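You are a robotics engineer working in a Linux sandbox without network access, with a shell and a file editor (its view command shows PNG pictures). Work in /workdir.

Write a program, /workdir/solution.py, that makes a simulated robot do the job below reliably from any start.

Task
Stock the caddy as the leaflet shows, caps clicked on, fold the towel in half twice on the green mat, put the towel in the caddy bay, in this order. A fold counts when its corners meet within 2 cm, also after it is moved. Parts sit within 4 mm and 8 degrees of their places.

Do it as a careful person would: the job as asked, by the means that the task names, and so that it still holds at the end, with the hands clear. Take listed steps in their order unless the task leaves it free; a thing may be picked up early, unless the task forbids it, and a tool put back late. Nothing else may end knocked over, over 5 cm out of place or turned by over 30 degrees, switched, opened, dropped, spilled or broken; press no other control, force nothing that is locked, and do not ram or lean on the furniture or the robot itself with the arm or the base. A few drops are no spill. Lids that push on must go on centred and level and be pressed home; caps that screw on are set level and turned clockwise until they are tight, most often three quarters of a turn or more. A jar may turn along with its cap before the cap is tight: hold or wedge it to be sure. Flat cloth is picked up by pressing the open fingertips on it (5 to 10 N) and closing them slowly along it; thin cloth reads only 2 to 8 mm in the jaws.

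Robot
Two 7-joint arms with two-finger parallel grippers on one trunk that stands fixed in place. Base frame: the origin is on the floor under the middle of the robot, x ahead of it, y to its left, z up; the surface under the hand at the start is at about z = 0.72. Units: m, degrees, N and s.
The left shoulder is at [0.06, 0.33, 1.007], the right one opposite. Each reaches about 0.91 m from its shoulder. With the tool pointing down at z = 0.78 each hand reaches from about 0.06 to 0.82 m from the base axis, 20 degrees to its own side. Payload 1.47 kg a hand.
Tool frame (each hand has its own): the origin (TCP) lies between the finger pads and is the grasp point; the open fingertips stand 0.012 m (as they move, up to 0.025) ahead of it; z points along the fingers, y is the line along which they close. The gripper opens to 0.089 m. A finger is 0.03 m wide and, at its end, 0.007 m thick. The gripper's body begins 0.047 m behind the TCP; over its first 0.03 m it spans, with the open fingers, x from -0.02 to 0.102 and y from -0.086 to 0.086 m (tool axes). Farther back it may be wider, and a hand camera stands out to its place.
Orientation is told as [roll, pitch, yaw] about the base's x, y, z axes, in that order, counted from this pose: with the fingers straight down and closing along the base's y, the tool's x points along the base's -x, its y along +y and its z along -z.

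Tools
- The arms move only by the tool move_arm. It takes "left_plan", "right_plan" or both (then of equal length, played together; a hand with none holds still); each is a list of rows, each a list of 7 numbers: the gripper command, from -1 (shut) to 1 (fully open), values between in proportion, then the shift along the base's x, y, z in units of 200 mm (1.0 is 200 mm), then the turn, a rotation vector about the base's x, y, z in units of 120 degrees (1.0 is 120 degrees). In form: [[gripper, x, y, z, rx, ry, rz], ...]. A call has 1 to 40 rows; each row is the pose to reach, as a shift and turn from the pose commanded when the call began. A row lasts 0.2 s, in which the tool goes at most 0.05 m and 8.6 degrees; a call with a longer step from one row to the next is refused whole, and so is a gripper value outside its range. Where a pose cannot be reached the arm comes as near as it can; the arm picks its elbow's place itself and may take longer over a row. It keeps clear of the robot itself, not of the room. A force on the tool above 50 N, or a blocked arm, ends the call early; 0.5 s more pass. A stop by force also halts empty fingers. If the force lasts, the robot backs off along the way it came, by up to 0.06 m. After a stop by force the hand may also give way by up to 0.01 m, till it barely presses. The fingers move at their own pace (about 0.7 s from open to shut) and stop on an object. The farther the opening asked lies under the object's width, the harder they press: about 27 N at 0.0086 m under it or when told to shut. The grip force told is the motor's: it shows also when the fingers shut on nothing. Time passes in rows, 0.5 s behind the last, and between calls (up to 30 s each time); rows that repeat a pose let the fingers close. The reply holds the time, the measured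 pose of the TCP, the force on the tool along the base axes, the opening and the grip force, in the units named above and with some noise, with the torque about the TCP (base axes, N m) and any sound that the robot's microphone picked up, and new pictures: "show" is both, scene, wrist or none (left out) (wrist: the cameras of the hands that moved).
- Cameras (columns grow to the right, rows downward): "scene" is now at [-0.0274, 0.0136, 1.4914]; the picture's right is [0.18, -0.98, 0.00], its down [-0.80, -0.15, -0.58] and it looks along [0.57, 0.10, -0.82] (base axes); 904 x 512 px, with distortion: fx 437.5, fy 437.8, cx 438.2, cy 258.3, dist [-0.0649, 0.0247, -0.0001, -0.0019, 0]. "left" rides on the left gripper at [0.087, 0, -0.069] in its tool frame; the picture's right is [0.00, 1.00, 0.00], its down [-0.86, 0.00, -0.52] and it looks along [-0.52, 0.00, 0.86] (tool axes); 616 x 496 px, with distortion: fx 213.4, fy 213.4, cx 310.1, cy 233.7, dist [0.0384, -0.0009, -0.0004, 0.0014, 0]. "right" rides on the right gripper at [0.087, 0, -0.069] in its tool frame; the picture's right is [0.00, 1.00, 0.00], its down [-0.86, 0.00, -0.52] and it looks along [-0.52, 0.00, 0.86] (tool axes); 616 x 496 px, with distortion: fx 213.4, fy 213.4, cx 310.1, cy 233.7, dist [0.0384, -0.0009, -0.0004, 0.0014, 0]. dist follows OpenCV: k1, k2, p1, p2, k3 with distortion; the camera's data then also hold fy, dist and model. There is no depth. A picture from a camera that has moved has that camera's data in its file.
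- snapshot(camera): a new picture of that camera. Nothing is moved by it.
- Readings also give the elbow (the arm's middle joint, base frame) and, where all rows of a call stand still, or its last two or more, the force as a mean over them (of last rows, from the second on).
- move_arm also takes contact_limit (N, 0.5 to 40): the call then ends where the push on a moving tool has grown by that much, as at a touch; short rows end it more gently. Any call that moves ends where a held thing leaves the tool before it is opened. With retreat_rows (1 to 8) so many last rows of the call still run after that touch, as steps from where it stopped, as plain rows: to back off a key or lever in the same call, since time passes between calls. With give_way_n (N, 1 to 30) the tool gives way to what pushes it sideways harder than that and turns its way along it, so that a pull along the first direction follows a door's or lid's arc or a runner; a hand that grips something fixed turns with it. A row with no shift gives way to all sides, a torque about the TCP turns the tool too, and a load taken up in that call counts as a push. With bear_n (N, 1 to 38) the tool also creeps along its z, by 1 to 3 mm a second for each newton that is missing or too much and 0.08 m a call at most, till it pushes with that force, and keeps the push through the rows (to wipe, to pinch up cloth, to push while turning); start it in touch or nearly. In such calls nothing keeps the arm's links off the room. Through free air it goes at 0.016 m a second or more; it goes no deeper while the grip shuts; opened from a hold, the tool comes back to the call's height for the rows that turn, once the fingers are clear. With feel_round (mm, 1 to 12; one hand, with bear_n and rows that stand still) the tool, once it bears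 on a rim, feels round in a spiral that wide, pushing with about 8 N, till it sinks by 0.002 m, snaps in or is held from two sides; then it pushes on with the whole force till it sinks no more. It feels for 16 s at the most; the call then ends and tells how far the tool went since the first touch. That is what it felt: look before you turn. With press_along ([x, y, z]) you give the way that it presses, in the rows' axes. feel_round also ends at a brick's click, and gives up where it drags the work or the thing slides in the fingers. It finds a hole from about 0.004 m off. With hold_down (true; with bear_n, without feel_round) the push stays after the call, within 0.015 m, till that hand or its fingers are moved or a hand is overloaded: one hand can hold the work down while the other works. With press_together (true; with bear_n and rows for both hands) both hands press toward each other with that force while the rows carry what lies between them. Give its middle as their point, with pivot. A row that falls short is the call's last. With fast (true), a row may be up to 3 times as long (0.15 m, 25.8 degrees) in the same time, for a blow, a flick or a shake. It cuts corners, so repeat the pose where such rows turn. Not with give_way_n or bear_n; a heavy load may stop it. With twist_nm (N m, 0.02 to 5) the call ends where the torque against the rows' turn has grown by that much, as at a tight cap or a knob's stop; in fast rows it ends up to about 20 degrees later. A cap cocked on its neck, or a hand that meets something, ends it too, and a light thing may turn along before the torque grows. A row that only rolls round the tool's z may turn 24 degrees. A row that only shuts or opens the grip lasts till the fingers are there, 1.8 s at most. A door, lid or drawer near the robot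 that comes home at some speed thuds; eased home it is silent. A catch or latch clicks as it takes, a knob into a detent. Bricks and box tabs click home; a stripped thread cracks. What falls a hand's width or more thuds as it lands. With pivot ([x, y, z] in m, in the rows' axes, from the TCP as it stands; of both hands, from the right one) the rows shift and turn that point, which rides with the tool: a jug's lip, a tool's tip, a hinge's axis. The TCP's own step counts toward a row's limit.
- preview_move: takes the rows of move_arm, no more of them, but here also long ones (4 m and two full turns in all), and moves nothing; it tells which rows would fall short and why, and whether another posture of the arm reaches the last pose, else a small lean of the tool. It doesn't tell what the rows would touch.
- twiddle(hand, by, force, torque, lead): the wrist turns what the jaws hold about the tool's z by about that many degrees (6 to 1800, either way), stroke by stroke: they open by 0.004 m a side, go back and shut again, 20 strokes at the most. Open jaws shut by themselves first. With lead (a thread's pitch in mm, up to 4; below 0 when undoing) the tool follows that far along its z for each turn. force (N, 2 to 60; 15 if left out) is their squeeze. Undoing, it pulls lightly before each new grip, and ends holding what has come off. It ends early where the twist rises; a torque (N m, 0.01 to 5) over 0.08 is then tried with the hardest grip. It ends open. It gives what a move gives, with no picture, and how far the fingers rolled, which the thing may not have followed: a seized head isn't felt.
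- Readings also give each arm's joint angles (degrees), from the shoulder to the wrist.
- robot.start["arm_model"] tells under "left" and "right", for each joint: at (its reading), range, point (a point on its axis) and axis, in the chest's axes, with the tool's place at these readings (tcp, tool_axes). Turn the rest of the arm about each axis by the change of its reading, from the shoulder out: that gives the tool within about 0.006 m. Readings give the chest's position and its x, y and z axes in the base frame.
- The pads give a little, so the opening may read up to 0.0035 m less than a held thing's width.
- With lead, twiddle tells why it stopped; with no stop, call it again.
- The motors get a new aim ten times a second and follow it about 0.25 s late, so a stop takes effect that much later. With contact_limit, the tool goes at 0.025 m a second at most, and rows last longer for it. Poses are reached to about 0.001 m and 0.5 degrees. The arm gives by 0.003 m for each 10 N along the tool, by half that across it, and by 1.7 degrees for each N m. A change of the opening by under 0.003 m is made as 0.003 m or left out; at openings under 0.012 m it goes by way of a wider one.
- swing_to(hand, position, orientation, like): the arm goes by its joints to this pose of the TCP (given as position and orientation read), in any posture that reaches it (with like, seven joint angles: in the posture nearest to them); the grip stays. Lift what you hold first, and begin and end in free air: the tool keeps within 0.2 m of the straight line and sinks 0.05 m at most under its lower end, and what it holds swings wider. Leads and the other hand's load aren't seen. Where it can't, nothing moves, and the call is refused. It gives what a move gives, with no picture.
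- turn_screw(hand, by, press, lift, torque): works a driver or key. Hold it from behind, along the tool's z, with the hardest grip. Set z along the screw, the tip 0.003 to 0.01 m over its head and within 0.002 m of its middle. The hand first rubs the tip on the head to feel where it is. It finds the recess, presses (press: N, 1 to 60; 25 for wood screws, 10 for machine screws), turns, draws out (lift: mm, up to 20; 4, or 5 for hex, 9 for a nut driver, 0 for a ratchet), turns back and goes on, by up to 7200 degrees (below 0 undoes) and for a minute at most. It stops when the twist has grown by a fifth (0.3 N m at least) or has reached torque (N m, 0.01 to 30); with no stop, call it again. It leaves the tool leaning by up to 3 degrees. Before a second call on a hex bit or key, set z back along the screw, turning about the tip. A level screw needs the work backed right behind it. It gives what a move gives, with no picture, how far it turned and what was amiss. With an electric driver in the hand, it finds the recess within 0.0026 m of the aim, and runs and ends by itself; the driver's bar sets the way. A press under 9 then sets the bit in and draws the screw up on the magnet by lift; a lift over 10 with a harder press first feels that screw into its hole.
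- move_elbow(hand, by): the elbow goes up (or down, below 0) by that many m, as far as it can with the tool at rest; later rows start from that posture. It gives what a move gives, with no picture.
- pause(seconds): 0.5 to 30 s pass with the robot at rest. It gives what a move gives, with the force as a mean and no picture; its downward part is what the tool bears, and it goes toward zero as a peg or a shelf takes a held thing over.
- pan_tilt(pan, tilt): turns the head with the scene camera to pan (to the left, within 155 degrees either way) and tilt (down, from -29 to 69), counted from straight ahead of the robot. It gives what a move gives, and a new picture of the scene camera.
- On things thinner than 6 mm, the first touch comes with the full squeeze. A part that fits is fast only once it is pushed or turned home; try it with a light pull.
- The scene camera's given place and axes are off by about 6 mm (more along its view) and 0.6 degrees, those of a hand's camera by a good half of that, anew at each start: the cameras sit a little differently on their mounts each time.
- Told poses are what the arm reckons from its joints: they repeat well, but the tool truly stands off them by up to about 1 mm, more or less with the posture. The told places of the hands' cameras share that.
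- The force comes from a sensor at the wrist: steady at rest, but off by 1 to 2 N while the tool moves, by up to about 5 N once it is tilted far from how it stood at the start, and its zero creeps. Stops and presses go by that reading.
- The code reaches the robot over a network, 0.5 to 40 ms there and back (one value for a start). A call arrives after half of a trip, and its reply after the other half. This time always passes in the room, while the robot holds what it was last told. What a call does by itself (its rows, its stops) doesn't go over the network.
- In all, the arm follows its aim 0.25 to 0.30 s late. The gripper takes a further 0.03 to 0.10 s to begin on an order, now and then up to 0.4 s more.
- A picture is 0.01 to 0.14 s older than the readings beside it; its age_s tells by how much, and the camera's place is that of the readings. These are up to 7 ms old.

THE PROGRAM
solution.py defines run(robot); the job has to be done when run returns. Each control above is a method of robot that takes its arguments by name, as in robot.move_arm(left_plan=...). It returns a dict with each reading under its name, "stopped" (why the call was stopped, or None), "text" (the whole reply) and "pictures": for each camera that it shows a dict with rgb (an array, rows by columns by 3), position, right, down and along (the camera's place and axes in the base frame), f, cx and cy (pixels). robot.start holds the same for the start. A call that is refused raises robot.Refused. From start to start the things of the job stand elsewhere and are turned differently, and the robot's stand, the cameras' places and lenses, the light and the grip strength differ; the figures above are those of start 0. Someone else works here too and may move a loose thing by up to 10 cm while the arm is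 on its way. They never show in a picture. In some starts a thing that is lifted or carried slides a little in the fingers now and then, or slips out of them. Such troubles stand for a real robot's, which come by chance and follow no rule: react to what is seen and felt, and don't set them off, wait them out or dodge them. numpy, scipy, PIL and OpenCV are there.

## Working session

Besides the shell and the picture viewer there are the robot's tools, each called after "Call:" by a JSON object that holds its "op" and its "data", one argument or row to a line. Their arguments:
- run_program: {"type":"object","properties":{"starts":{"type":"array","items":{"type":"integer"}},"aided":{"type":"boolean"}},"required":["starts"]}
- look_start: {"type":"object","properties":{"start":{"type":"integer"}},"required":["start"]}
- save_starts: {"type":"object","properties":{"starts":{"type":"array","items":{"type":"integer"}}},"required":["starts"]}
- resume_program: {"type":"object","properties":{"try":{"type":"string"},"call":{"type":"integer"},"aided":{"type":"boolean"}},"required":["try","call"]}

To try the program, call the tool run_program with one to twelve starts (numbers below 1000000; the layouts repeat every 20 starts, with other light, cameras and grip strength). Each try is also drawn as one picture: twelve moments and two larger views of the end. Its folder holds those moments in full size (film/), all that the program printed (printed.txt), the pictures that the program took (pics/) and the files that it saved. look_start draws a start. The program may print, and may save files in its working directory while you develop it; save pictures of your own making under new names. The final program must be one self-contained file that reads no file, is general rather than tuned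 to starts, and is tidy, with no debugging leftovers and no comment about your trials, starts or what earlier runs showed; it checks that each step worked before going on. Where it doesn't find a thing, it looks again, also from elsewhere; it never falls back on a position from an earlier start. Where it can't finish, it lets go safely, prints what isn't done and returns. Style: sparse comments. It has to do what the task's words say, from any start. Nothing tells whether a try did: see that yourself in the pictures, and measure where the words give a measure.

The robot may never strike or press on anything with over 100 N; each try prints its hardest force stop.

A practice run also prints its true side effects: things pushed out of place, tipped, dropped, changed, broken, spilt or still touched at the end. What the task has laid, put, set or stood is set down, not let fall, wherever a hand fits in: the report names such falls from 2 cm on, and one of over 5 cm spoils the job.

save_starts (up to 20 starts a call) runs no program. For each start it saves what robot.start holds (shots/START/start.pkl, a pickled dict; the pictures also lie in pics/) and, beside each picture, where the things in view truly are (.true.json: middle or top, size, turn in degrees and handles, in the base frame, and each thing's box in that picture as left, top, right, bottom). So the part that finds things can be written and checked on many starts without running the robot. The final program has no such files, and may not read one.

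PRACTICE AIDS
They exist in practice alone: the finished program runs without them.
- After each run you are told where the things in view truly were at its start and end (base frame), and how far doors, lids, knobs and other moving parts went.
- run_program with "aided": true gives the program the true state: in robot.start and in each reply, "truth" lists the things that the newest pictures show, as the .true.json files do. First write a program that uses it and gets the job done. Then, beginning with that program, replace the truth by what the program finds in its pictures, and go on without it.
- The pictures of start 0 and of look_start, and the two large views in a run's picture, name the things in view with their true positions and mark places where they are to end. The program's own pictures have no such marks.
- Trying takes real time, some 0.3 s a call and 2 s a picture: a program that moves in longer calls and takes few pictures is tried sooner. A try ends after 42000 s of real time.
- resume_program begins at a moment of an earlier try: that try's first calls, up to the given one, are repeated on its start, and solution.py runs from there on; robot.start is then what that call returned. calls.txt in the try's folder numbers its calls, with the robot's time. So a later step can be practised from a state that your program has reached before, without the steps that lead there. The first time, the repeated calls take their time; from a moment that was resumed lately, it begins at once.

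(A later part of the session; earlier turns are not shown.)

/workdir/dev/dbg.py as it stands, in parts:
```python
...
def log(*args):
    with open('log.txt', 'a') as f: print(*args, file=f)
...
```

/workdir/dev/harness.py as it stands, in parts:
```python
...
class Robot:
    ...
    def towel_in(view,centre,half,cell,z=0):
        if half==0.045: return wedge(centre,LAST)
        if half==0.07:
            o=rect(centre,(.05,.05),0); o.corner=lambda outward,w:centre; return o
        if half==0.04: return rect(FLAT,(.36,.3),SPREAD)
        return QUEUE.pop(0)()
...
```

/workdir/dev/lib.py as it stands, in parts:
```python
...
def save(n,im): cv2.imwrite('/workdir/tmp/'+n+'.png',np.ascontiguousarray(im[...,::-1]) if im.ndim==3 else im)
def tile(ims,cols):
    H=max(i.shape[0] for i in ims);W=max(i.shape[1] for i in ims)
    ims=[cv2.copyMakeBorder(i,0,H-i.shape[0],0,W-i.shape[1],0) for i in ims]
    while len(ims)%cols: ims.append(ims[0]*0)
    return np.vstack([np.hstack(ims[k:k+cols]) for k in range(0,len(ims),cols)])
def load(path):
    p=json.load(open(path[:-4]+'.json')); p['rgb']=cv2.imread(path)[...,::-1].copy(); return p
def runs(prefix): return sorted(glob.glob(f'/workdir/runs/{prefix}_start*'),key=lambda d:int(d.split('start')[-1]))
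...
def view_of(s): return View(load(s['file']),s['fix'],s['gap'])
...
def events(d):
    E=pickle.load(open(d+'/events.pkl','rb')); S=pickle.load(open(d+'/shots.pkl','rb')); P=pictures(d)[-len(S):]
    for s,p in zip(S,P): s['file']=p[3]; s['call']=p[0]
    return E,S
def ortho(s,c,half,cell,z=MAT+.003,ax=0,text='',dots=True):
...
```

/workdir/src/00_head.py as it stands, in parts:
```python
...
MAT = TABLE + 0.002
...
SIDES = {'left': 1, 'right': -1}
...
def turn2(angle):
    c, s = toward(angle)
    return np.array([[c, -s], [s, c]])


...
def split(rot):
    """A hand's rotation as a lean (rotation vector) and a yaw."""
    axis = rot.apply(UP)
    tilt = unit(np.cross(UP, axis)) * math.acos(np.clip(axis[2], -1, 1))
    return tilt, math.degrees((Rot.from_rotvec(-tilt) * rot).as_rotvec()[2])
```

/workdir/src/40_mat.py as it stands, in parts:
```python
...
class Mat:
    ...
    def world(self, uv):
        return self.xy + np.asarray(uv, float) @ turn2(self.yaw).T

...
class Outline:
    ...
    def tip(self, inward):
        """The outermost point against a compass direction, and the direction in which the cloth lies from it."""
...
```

```bash
cd /workdir/dev; python3 - <<'E'
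exec(open('lib.py').read())
mm=lambda v:str((1000*np.array(v)).round().astype(int).tolist()).replace(' ','')
for d in runs('050')+runs('051'):
    try: E=pickle.load(open(d+'/events.pkl','rb'))
    except: continue
    top=low=None
    for i,e in enumerate(E):
        if e['tag']=='fold1':
            q=e['quad']; c=e['c']; top,low=([int(np.linalg.norm(c[:,:2]-p,axis=1).argmin()) for p in q[k]] for k in ([0,3],[1,2]))
        if e['tag']=='hem':
            o=[low[0],*top,low[1]]; A=turn2(e['turned'])*[1,-1]
            pre=[x for x in E[:i] if x['tag']=='sight'][-1]['c'][o]; tip=e['tips'][0]
            h=e['c'][o]; nxt=[x for x in E[i:] if x['tag']=='step'][0]['c'][o]
            f=lambda p:np.c_[(p[:,:2]-tip[:2])@A,p[:,2]-tip[2]]
            print(d[-3:],'o',[round(1000*v,1) for v in e['o']],'pre',mm(f(pre)[2:,:2]),'z',mm(pre[2:,2]-MAT),'held',mm(f(h)[2:]),'after',mm((nxt[1:,:2]-nxt[0,:2])@A),'z',mm(nxt[2:,2]-MAT),'goal',mm((e['goal']-pre[0,:2])@A),'top',round(1000*([x for x in E[i:] if x['tag']=='step'][0]['towel']['top_z']-MAT)))
E
```

```text
280 o [3.2, 2.0] pre [[20,35],[26,32]] z [2,2] held [[21,3,4],[21,1,3]] after [[-1,5],[-4,2],[3,16]] z [17,9] goal [2,0] top 26
281 o [9.6, 3.6] pre [[24,38],[7,23]] z [1,4] held [[26,5,3],[3,18,-17]] after [[0,1],[5,0],[-108,168]] z [9,18] goal [4,0] top 35
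282 o [2.4, 2.4] pre [[20,40],[19,33]] z [5,4] held [[25,3,1],[18,28,-18]] after [[-4,6],[-5,27],[-128,156]] z [23,9] goal [1,-1] top 43
283 o [6.4, 4.8] pre [[17,37],[24,32]] z [11,1] held [[21,3,4],[21,5,-5]] after [[2,2],[-4,-5],[3,7]] z [9,12] goal [3,1] top 21
284 o [7.7, 1.8] pre [[18,29],[26,38]] z [25,9] held [[8,0,29],[18,3,16]] after [[11,1],[8,-16],[10,10]] z [1,11] goal [13,-10] top 30
285 o [4.0, 6.7] pre [[22,38],[19,38]] z [5,4] held [[9,2,17],[17,2,7]] after [[8,3],[4,-3],[10,2]] z [4,5] goal [11,0] top 28
287 o [6.7, 6.1] pre [[24,34],[26,37]] z [3,1] held [[24,3,3],[27,2,-2]] after [[-2,-6],[0,-4],[2,7]] z [12,16] goal [1,-7] top 18
288 o [5.9, 1.9] pre [[22,33],[26,35]] z [3,1] held [[21,3,4],[20,2,-1]] after [[-3,-3],[-1,-24],[-2,-21]] z [14,10] goal [4,-2] top 18
290 o [3.8, 3.5] pre [[21,40],[23,36]] z [3,3] held [[23,4,5],[20,4,1]] after [[-2,3],[-2,-10],[2,1]] z [12,13] goal [4,0] top 22
291 o [3.1, 2.8] pre [[24,35],[20,35]] z [3,1] held [[19,2,8],[17,1,3]] after [[0,2],[-3,-15],[-2,-9]] z [5,12] goal [2,1] top 25
297 o [4.8, 4.0] pre [[13,33],[21,35]] z [15,6] held [[6,3,18],[16,1,11]] after [[-1,0],[-4,-20],[-2,-20]] z [2,14] goal [3,-1] top 22
303 o [3.4, 2.7] pre [[20,24],[27,36]] z [38,3] held [[19,1,44],[25,0,2]] after [[-5,3],[-9,-22],[-7,1]] z [1,18] goal [6,-3] top 24
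305 o [7.1, 6.0] pre [[27,35],[24,39]] z [2,1] held [[25,3,-3],[21,3,-7]] after [[18,2],[2,-20],[1,-26]] z [1,23] goal [4,-2] top 24
306 o [2.3, 2.9] pre [[17,37],[22,38]] z [3,1] held [[3,0,0],[10,37,-23]] after [[6,9],[-13,-3],[-112,160]] z [15,5] goal [1,-2] top 41
311 o [6.4, 6.7] pre [[25,35],[18,38]] z [17,1] held [[19,5,14],[30,12,-4]] after [[2,4],[18,-2],[24,4]] z [3,16] goal [3,1] top 34
312 o [6.6, 6.3] pre [[21,37],[23,37]] z [9,8] held [[24,5,4],[24,4,-2]] after [[-1,0],[9,2],[10,7]] z [12,15] goal [3,1] top 19
314 o [11.5, 3.8] pre [[22,31],[24,37]] z [3,1] held [[20,6,17],[22,3,0]] after [[-3,-1],[-4,2],[1,10]] z [17,19] goal [1,-2] top 19
315 o [6.0, 2.4] pre [[20,35],[24,39]] z [17,1] held [[17,7,20],[17,2,7]] after [[-3,-3],[-7,-19],[2,0]] z [6,17] goal [1,-1] top 20
319 o [7.9, 2.3] pre [[23,35],[21,35]] z [12,11] held [[21,3,6],[22,2,3]] after [[-2,-1],[1,-6],[2,-1]] z [15,14] goal [3,-3] top 19
```

```bash
cd /workdir/runs; for d in 044_* 050_* 051_*; do python3 - $d <<'E'
import sys,re
L=open(sys.argv[1]+'/log.txt').read()
parts=L.split('STEP ')[1:]
out=[]
for p,q in zip(parts,parts[1:]+['']):
    if 'tail' in p or 'MISSED' in p and 'folds 0' in p[:20]:
        tails=','.join(re.findall(r'tail (\S+)',p)); sp=re.findall(r'span (\S+)',p); seam=re.findall(r"'left': (\d+), 'right': (\d+)\} (\w)",p)
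        miss=re.findall(r'MISSED \S+ (.*)',p)
        op=re.findall(r'open (\S+)',q)[:1]; sides=re.findall(r'sides \[(.*?)\]',q)[:1]
        ok='span' in q and 'tail' not in q
        out.append(f"t[{tails}] s{sp} {''.join('/'.join(s) for s in seam)} "+(miss[0][-12:] if miss else f"open {op} {'OK' if ok else 'rej '+(sides[0] if sides else '')}"))
print(sys.argv[1][9:], ' || '.join(out).replace("'",'').replace('0.','.'))
E
done
```

```text
260 t[.384,.398] s[.42, .242] 28/8/l open [.96] OK
261 t[.422,.396] s[.431, .258] 49/10/l open [.95] OK
262 t[.402,.414] s[.436, .239] 9/14/r open [.96] OK
263 t[.395,.407] s[.436, .227] 13/12/r open [.92] OK
264 t[.411,.418] s[.443, .229] 12/11/r open [.95] OK
265 t[.418,.405] s[.435, .232] 12/8/r open [.75] rej .32  .261 .312 .242 || t[.372,.386] s[.439, .232] 12/38/r open [.92] OK
266 t[.395,.395] s[.436, .235] 10/9/r open [.94] OK
267 t[.369,.38] s[.43, .211] 22/10/l open [.83] rej .358 .253 .345 .243 || t[.377,.416] s[.439, .252] 29/8/r open [.74] rej .293 .279 .353 .207
268 t[.399,.413] s[.443, .239] 12/21/r open [.95] OK
271 t[.399,.415] s[.441, .235] 10/48/r open [.94] OK
273 t[.406,.41] s[.428, .234] 10/12/r open [.95] OK
277 t[.408,.414] s[.443, .238] 7/16/r open [.92] OK
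280 t[.391,.409] s[.438, .235] 12/8/l open [.95] OK
281 t[.419,.407] s[.44, .227] 10/32/r open [.92] rej .357 .278 .312 .295 || t[.416,.409] s[.434, .247] 42/39/r open [.91] rej .33  .302 .355 .263 || t[.386,.405] s[.43, .241] 36/10/l open [.94] OK
282 t[.398,.413] s[.439, .23] 11/22/r open [.95] OK || t[.264,.311,.317,.34] s[]  el came free
283 t[.396,.409] s[.44, .244] 4/5/r open [.96] OK
284 t[.385,.402] s[.435, .238] 12/17/r open [.81] rej .304 .269 .338 .268 || t[.398,.41] s[]  ot get there || t[.419,.401] s[.431] 129/116/r where it was || t[.403,.397] s[.46, .225] 8/17/r open [.88] OK
285 t[.407,.414] s[.432, .233] 11/11/r open [.96] OK
286 
287 t[.383,.423] s[.442, .226] 12/58/r open [.94] OK
288 t[.401,.404] s[.436, .228] 11/11/r open [.93] OK || t[.194,.373,.403] s[.434, .23] 13/25/r open [.95] OK
290 t[.393,.402] s[.438, .238] 8/7/r open [.96] OK || t[.235,.276,.295,.277] s[]  el came free
291 t[.396,.404] s[.437, .229] 6/13/r open [.95] OK
297 t[.405,.414] s[.439, .226] 9/31/r open [.89] rej .346 .284 .343 .248 || t[.422,.41] s[.438, .24] 24/15/l open [.92] OK || t[.193,.35,.38,.398] s[.416, .224] 45/9/l open [.83] rej .336 .256 .342 .252
300 t[.401,.408] s[.45] 10/29/r  slipped out || t[.16,.274,.292] s[]   slipped out || t[.399,.429] s[.441, .219] 70/54/l open [.84] rej .342 .284 .348 .249
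302 
303 t[.414,.421] s[.434, .238] 18/6/r open [.85] rej .354 .279 .334 .26  || t[.371,.399] s[.405] 18/34/r where it was || t[.335,.42] s[.441, .219] 18/8/l open [.91] OK
305 t[.408,.42] s[.444, .227] 8/10/r open [.95] OK
306 t[.392,.401] s[.429, .228] 10/11/r open [.93] OK || t[.286,.33,.392] s[.437, .225] 41/38/r open [.77] rej .315 .212 .342 .274
311 t[.371,.387] s[.437, .233] 8/17/r open [.92] OK || t[.212,.336,.386] s[.417, .208] 9/12/r open [.78] rej .321 .27  .335 .241
312 t[.402,.411] s[.437, .228] 10/26/r open [.95] OK
313 t[.412,.413] s[.438, .224] 7/10/r open [.87] rej .358 .285 .328 .247 || t[.425,.412] s[.453] 28/38/r where it was || t[.423,.425] s[.435, .232] 62/56/r open [.5] rej .216 .209 .178 .382
314 t[.41,.411] s[.438, .227] 10/21/r open [.92] rej .359 .282 .311 .298 || t[.398,.419] s[.436, .241] 51/54/r open [.54] rej .152 .214 .233 .376 || t[.423,.423] s[.434, .237] 20/14/l open [.92] OK
315 t[.285,.275,.316,.4] s[.439, .229] 10/6/l open [.93] OK
316 t[.424,.427] s[.443] 11/12/r where it was || t[.34,.374,.414] s[.432, .192] 11/13/r open [.45] rej .154 .205 .185 .357 || t[.413,.413] s[.432, .209] 17/18/r open [.44] rej .178 .197 .183 .359
319 t[.408,.403] s[.436, .23] 9/18/r open [.93] OK
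```

```bash
cd /workdir/dev; python3 - <<'E'
exec(open('lib.py').read())
ims=[]
for r,ks in (('044_start265',[1]),('044_start267',[1,2]),('050_start281',[1,2]),('050_start284',[1,4]),('050_start297',[1]),('051_start303',[1,3]),('051_start313',[1]),('051_start314',[1,3]),('051_start311',[1]),('051_start300',[3]),('050_start288',[1]),('044_start263',[1]),('044_start277',[1])):
    d='/workdir/runs/'+r; E,S=events(d); st=[e for e in E if e['tag']=='step']; m=Mat(*pickle.load(open(d+'/states.pkl','rb'))[0]['mat'])
    for k in ks:
        e=st[k]; s=S[e['shot']]
        ims.append(ortho(s,m.world([0.0,0.0]),.24,.002,text=f"{r[-3:]}.{k} {e['towel']['lies_open']}"))
save('a',tile(ims,6))
E
```

```text
(no output)
```

View /workdir/tmp/a.png

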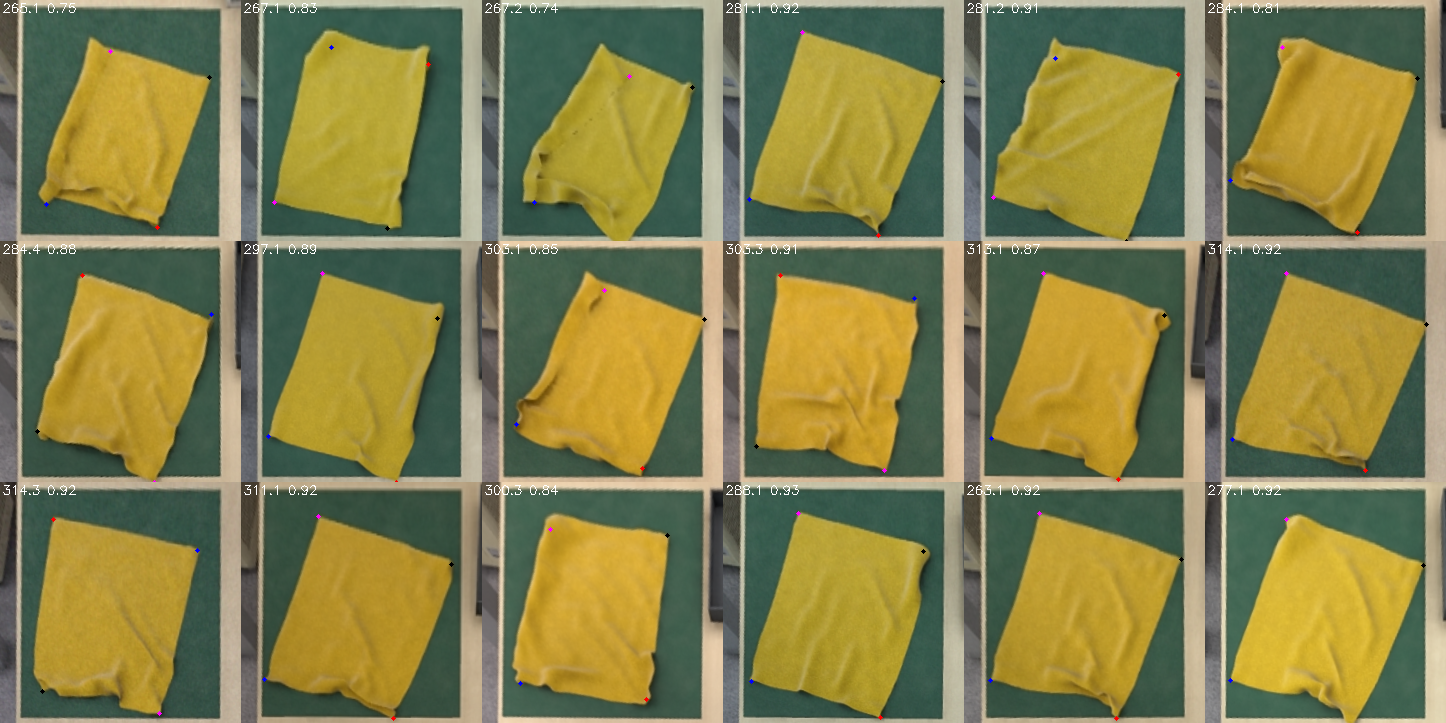

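```bash
cd /workdir/dev; for r in 051_start316 051_start313 050_start284 051_start303; do grep -B3 "where it was" ../runs/$r/log.txt | cut -c1-150; done; python3 - <<'E'
exec(open('lib.py').read())
ims=[]
for r in ('051_start316','051_start313','050_start284','051_start303'):
    d='/workdir/runs/'+r; E,S=events(d); t=float(re.findall(r'MISSED (\S+) the towel is not where',open(d+'/log.txt').read())[0]); m=Mat(*pickle.load(open(d+'/states.pkl','rb'))[0]['mat'])
    k=max(i for i,s in enumerate(S) if s['t']<=t+.01); j=max(i for i in range(k) if S[i]['camera']=='scene')
    for s in (S[j],S[k]): ims.append(ortho(s,m.world([-0.03,0.0]),.24,.0028,text=f"{r[-3:]} {s['camera']}"))
top=tile(ims,8); ims=[]
for r in ('050_start281','050_start282','051_start306','050_start280','050_start285','050_start291','051_start305','051_start315'):
    d='/workdir/runs/'+r; E,S=events(d); e=[e for e in E if e['tag']=='hem'][0]; s=S[e['shot']]
    ims.append(ortho(s,e['tips'][0],.085,.001,text=f"{r[-3:]} {s['camera']}",ax=e['line']))
save('a',tile([top,tile(ims,8)],1))
E
```

```text
   span 0.443 [0.0023, 0.0023]
  seams {'left': 11, 'right': 12} right ['true corner 3 at 5 z 0.723', 'true corner 1 at 11 z 0.729']
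  scoop right [0.438 0.239] 61 from [0.435 0.283] 1 true corner 3 at 29 z 0.723
MISSED 417.9 the towel is not where it was
   span 0.453 [0.0016, 0.0035]
  seams {'left': 28, 'right': 38} right ['true corner 1 at 1 z 0.723', 'true corner 3 at 13 z 0.738']
  scoop right [0.438 0.25 ] 54 from [0.438 0.29 ] -5 true corner 1 at 24 z 0.723
MISSED 611.1 the towel is not where it was
   span 0.431 [0.0032, 0.0035]
  seams {'left': 129, 'right': 116} right ['true corner 1 at 19 z 0.744', 'true corner 3 at 15 z 0.739']
  scoop right [0.522 0.3  ] 60 from [0.525 0.341] -4 true corner 3 at 37 z 0.739
MISSED 675.7 the towel is not where it was
  seams {'left': 18, 'right': 34} right ['true corner 1 at 12 z 0.746', 'true corner 3 at 15 z 0.733']
   !! 557.7 ['right hand out of reach, approached as far as the arm can: row 11 (row 11: the arm would meet the other arm; short by 0.015 m and 4.0 de
  scoop right [0.443 0.263] 52 from [0.454 0.307] -3 true corner 1 at 51 z 0.746
MISSED 558.7 the towel is not where it was
--
STEP 1159.7 folds 2
   true [[0.609, -0.035, 0.727], [0.608, -0.028, 0.726], [0.611, -0.02, 0.739], [0.607, -0.038, 0.726]] open 0.25 top 0.749 DIST [4, 7, 10, 16, 19, 23
IN BAY right
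MISSED 1164.4 the towel is not where it was
STEP 1168.2 folds 2
   true [[0.609, -0.035, 0.727], [0.608, -0.028, 0.726], [0.611, -0.02, 0.739], [0.607, -0.038, 0.726]] open 0.25 top 0.749 DIST [4, 7, 10, 16, 19, 23
IN BAY right
MISSED 1172.8 the towel is not where it was
STEP 1177.4 folds 2
   true [[0.609, -0.035, 0.727], [0.608, -0.028, 0.726], [0.611, -0.02, 0.739], [0.607, -0.038, 0.726]] open 0.25 top 0.749 DIST [4, 7, 10, 16, 19, 23
IN BAY right
MISSED 1181.3 the towel is not where it was
STEP 1186.1 folds 2
   true [[0.609, -0.035, 0.727], [0.608, -0.028, 0.726], [0.611, -0.02, 0.739], [0.607, -0.038, 0.726]] open 0.25 top 0.749 DIST [4, 7, 10, 16, 19, 23
IN BAY right
MISSED 1191.5 the towel is not where it was
STEP 1196.1 folds 2
   true [[0.609, -0.035, 0.727], [0.608, -0.028, 0.726], [0.611, -0.02, 0.739], [0.607, -0.038, 0.726]] open 0.25 top 0.749 DIST [4, 7, 10, 16, 19, 23
IN BAY right
MISSED 1200.7 the towel is not where it was
STEP 1204.6 folds 2
   true [[0.609, -0.035, 0.727], [0.608, -0.028, 0.726], [0.611, -0.02, 0.739], [0.607, -0.038, 0.726]] open 0.25 top 0.749 DIST [4, 7, 10, 16, 19, 23
IN BAY right
MISSED 1208.6 the towel is not where it was
STEP 1212.3 folds 2
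   true [[0.609, -0.035, 0.727], [0.608, -0.028, 0.726], [0.611, -0.02, 0.739], [0.607, -0.038, 0.726]] open 0.25 top 0.749 DIST [4, 7, 10, 16, 19, 23
IN BAY right
MISSED 1217.8 the towel is not where it was
STEP 1222.3 folds 2
   true [[0.609, -0.035, 0.727], [0.608, -0.028, 0.726], [0.611, -0.02, 0.739], [0.607, -0.038, 0.726]] open 0.25 top 0.749 DIST [4, 7, 10, 16, 19, 23
IN BAY right
MISSED 1227.1 the towel is not where it was
STEP 1231.7 folds 2
   true [[0.609, -0.035, 0.727], [0.608, -0.028, 0.726], [0.611, -0.02, 0.739], [0.607, -0.038, 0.726]] open 0.25 top 0.749 DIST [4, 7, 10, 16, 19, 23
IN BAY right
MISSED 1235.5 the towel is not where it was
```

View /workdir/tmp/a.png

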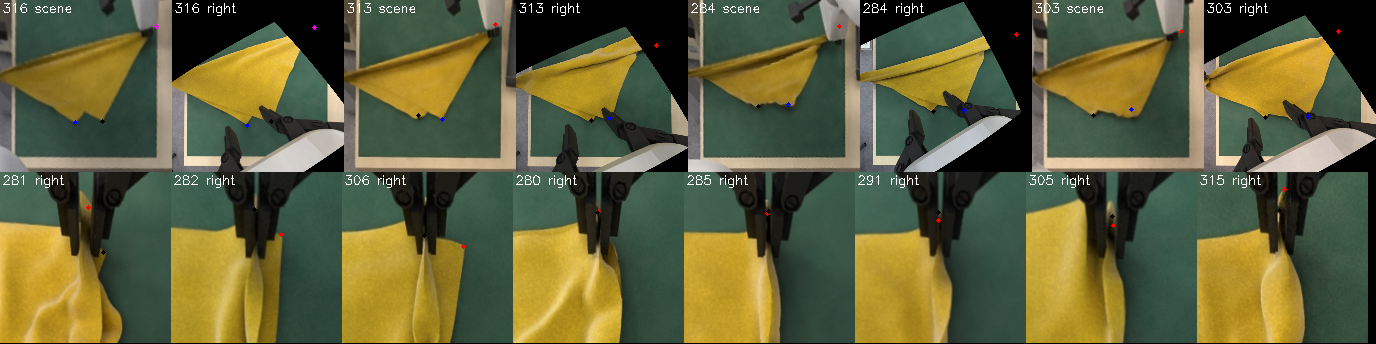

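```bash
cd /workdir/dev; python3 - <<'E'
exec(open('lib.py').read())
R=[]
for d in runs('044')+runs('050')+runs('051'):
    try: E,S=events(d)
    except: continue
    L=open(d+'/log.txt').read().split('\n'); 
    # hand shots at scoop height in order
    sc=[l for l in L if l.startswith('  scoop') or l.startswith('  seams')]
    for a,b in zip(sc,sc[1:]):
        if not a.startswith('  seams'): continue
        m=re.match(r'  scoop (\w+) \[(.*?)\] (\S+) from \[(.*?)\] (\S+) ',b); hand=m[1]; seen=np.array(m[2].split(),float); g=np.array(m[4].split(),float); dr=float(m[5]); skew=-30*SIDES[hand]
        for s in S:
            if s['camera']!=hand or s['t']<300 or s['gap'] is None or abs(s['gap']-.06)>.003 or np.linalg.norm(s['pose'][hand][0][:2]-g)>.04: continue
            v=view_of(s); o=towel_in(v,g,.045,.001); t0=o.tip(dr+skew)
            if np.linalg.norm(t0[0]-seen)>.002: continue
            c=np.array(s['truth']['towel']['own_corners']); k=np.linalg.norm(c[:,:2]-g,axis=1).argmin()
            t1=o.tip(dr); R.append((np.linalg.norm(t0[0]-c[k,:2]),np.linalg.norm(t1[0]-c[k,:2]),t0[1]-dr,t1[1]-dr,skew)); break
R=np.array(R); print(len(R)); print((R[:,0]*1000).round().astype(int).tolist()); print((R[:,1]*1000).round().astype(int).tolist()); print((R[:,2]*np.sign(R[:,4])).round().astype(int).tolist()); print((R[:,3]*np.sign(R[:,4])).round().astype(int).tolist())
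E
cd ../runs; for d in 050_* 051_*; do grep -h "EVEN" $d/log.txt | sed -E "s/^ *EVEN [0-9.]+ seen //; s/, /,/g; s/true //" | head -6 | tr '\n' '|' | sed "s/^/${d:9} /; s/$/\n/"; done
```

```text
54
[1, 56, 3, 3, 2, 2, 3, 3, 3, 68, 1, 1, 2, 1, 2, 2, 6, 1, 2, 2, 1, 38, 2, 1, 3, 1, 2, 1, 3, 0, 6, 2, 59, 3, 2, 55, 1, 2, 4, 6, 49, 2, 3, 1, 30, 7, 0, 10, 2, 1, 44, 14, 16, 2]
[1, 4, 2, 2, 1, 2, 2, 3, 1, 3, 1, 1, 2, 0, 1, 1, 6, 2, 1, 2, 1, 5, 2, 0, 2, 2, 2, 0, 3, 1, 4, 1, 2, 3, 1, 3, 2, 1, 4, 7, 3, 1, 3, 1, 7, 7, 1, 9, 2, 2, 1, 26, 13, 1]
[7, 55, 8, 5, 3, 0, 3, 1, 5, 66, 1, 6, 4, -1, 7, 1, 25, 16, 1, -1, 4, 65, 1, 7, 4, 2, 4, 5, 0, 4, 17, 5, 65, 24, -1, 55, 10, 0, 6, 37, 58, 4, 3, 1, 59, 18, 2, 33, 8, 2, 60, 60, 40, 2]
[6, 7, 6, 3, 2, -2, 2, -2, 2, -31, -1, 5, 3, -3, 6, -1, 23, 16, -2, -3, 3, 8, -5, 5, 2, 0, 2, 2, -2, 2, 15, 4, -9, 20, -4, -11, 9, -3, 4, 32, 5, 2, 2, -3, 12, 14, 0, 29, 8, -1, 1, 15, 27, -1]
280 [18,30] -2 [[15,2],[27,2]] z [3,6,6,7]|[4,7] 3 [[1,5],[6,4]] z [3,2,1,2]|
281 [-3,14] 12 [[-15,11],[-3,14]] z [2,4,1,4]|[-11,2] 1 [[-10,3],[-15,16]] z [2,1,1,5]|[6,2] -2 [[2,1],[-16,15]] z [4,1,1,4]|
282 [32,-3] -16 [[30,-14],[-13,-15]] z [1,8,1,1]|[7,-11] -12 [[6,-1],[-8,-8]] z [2,10,1,1]|[4,19] -1 [[3,9],[13,9]] z [3,6,1,5]|[4,2] 7 [[2,8],[-2,7]] z [3,5,1,4]|
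283 [-3,-3] 3 [[-8,5],[-2,6]] z [1,11,1,1]|[4,7] -1 [[-3,2],[6,5]] z [1,11,1,1]|
284 [3,-3] -33 [[-13,-10],[2,-23]] z [9,25,15,10]|[2,10] 14 [[-10,8],[13,-2]] z [11,27,16,6]|[2,1] -8 [[-13,2],[5,-11]] z [9,24,16,9]|[2,5] 4 [[-10,6],[9,-8]] z [8,25,14,9]|
285 [29,-3] -19 [[18,-16],[-8,-17]] z [1,3,1,4]|[6,6] -10 [[-5,-1],[-4,-9]] z [1,5,1,5]|[4,6] 2 [[-8,5],[-3,-1]] z [1,5,2,4]|
287 [12,-3] -9 [[9,-12],[-4,-8]] z [1,2,5,1]|[5,5] -3 [[2,-6],[2,-3]] z [1,3,1,1]|
288 [-3,-3] -2 [[-2,-3],[-2,-6]] z [2,2,1,1]|[6,7] -1 [[3,-2],[4,-3]] z [2,3,1,1]|[-3,-3] 13 [[-28,-5],[7,-7]] z [14,14,14,1]|[-11,-11] -33 [[-9,-29],[7,-44]] z [6,14,12,5]|[18,-11] -16 [[-7,-31],[13,-28]] z [5,15,7,4]|[2,13] 0 [[-19,-22],[19,-16]] z [6,15,7,6]|
290 [-3,2] 3 [[-3,6],[1,8]] z [3,1,1,1]|[9,3] 1 [[1,5],[1,5]] z [3,3,1,3]|
291 [-3,-3] 1 [[-6,4],[-14,6]] z [1,18,1,18]|[4,11] 0 [[0,2],[-15,5]] z [3,21,1,18]|[4,2] 1 [[1,2],[-4,0]] z [3,3,1,1]|
297 [32,-3] -25 [[26,-25],[7,-26]] z [1,15,17,6]|[8,12] -9 [[7,-2],[13,-10]] z [7,16,10,6]|[4,7] 6 [[2,2],[8,-1]] z [8,15,8,6]|[4,7] 2 [[2,2],[8,-1]] z [8,15,8,6]|
303 [4,3] -13 [[2,-1],[5,-10]] z [4,23,3,5]|[2,6] -2 [[-1,6],[8,-4]] z [4,25,3,6]|[-3,7] -9 [[-1,5],[6,-13]] z [4,36,5,3]|[-11,6] -7 [[-1,6],[7,-13]] z [6,38,6,3]|[7,6] -7 [[-2,4],[6,-12]] z [15,38,16,3]|
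305 [-3,-3] -2 [[-8,-2],[-4,0]] z [1,2,4,1]|[-11,5] -2 [[-5,-1],[1,-2]] z [1,3,2,1]|[17,4] -3 [[10,-2],[-1,-3]] z [5,3,4,1]|[5,2] -3 [[1,-2],[-2,-4]] z [2,2,1,1]|
306 [5,-3] -4 [[2,-1],[-2,-3]] z [2,6,1,1]|[6,8] -2 [[2,-1],[4,0]] z [2,3,1,1]|
311 [5,-3] -11 [[2,-7],[-19,-8]] z [1,1,1,2]|[2,-11] -13 [[-1,-2],[-16,-7]] z [2,3,1,3]|[5,9] 2 [[-1,6],[-4,0]] z [4,21,1,1]|[5,5] 0 [[-3,4],[-7,-3]] z [4,17,1,1]|
312 [35,-3] -18 [[32,-15],[-6,-15]] z [5,5,1,8]|[7,-11] -9 [[4,-2],[-1,-7]] z [7,8,1,8]|[5,17] 0 [[2,1],[15,3]] z [6,2,1,8]|[4,4] -3 [[0,1],[2,0]] z [6,9,1,8]|
314 [31,-3] -33 [[28,-28],[-2,-24]] z [1,3,1,1]|[11,6] -2 [[7,-1],[3,-6]] z [3,3,1,1]|[8,4] 0 [[0,0],[2,-5]] z [5,3,1,1]|[8,5] -2 [[0,0],[2,-5]] z [5,3,1,1]|
315 [-3,37] 0 [[-3,20],[35,18]] z [3,13,1,1]|[5,5] 16 [[3,15],[7,14]] z [4,12,1,1]|[4,2] -3 [[3,-3],[4,-4]] z [2,17,1,1]|
319 [7,-3] -4 [[6,-3],[-3,-2]] z [1,10,1,10]|[6,5] -3 [[5,-3],[-1,0]] z [1,12,1,11]|
```

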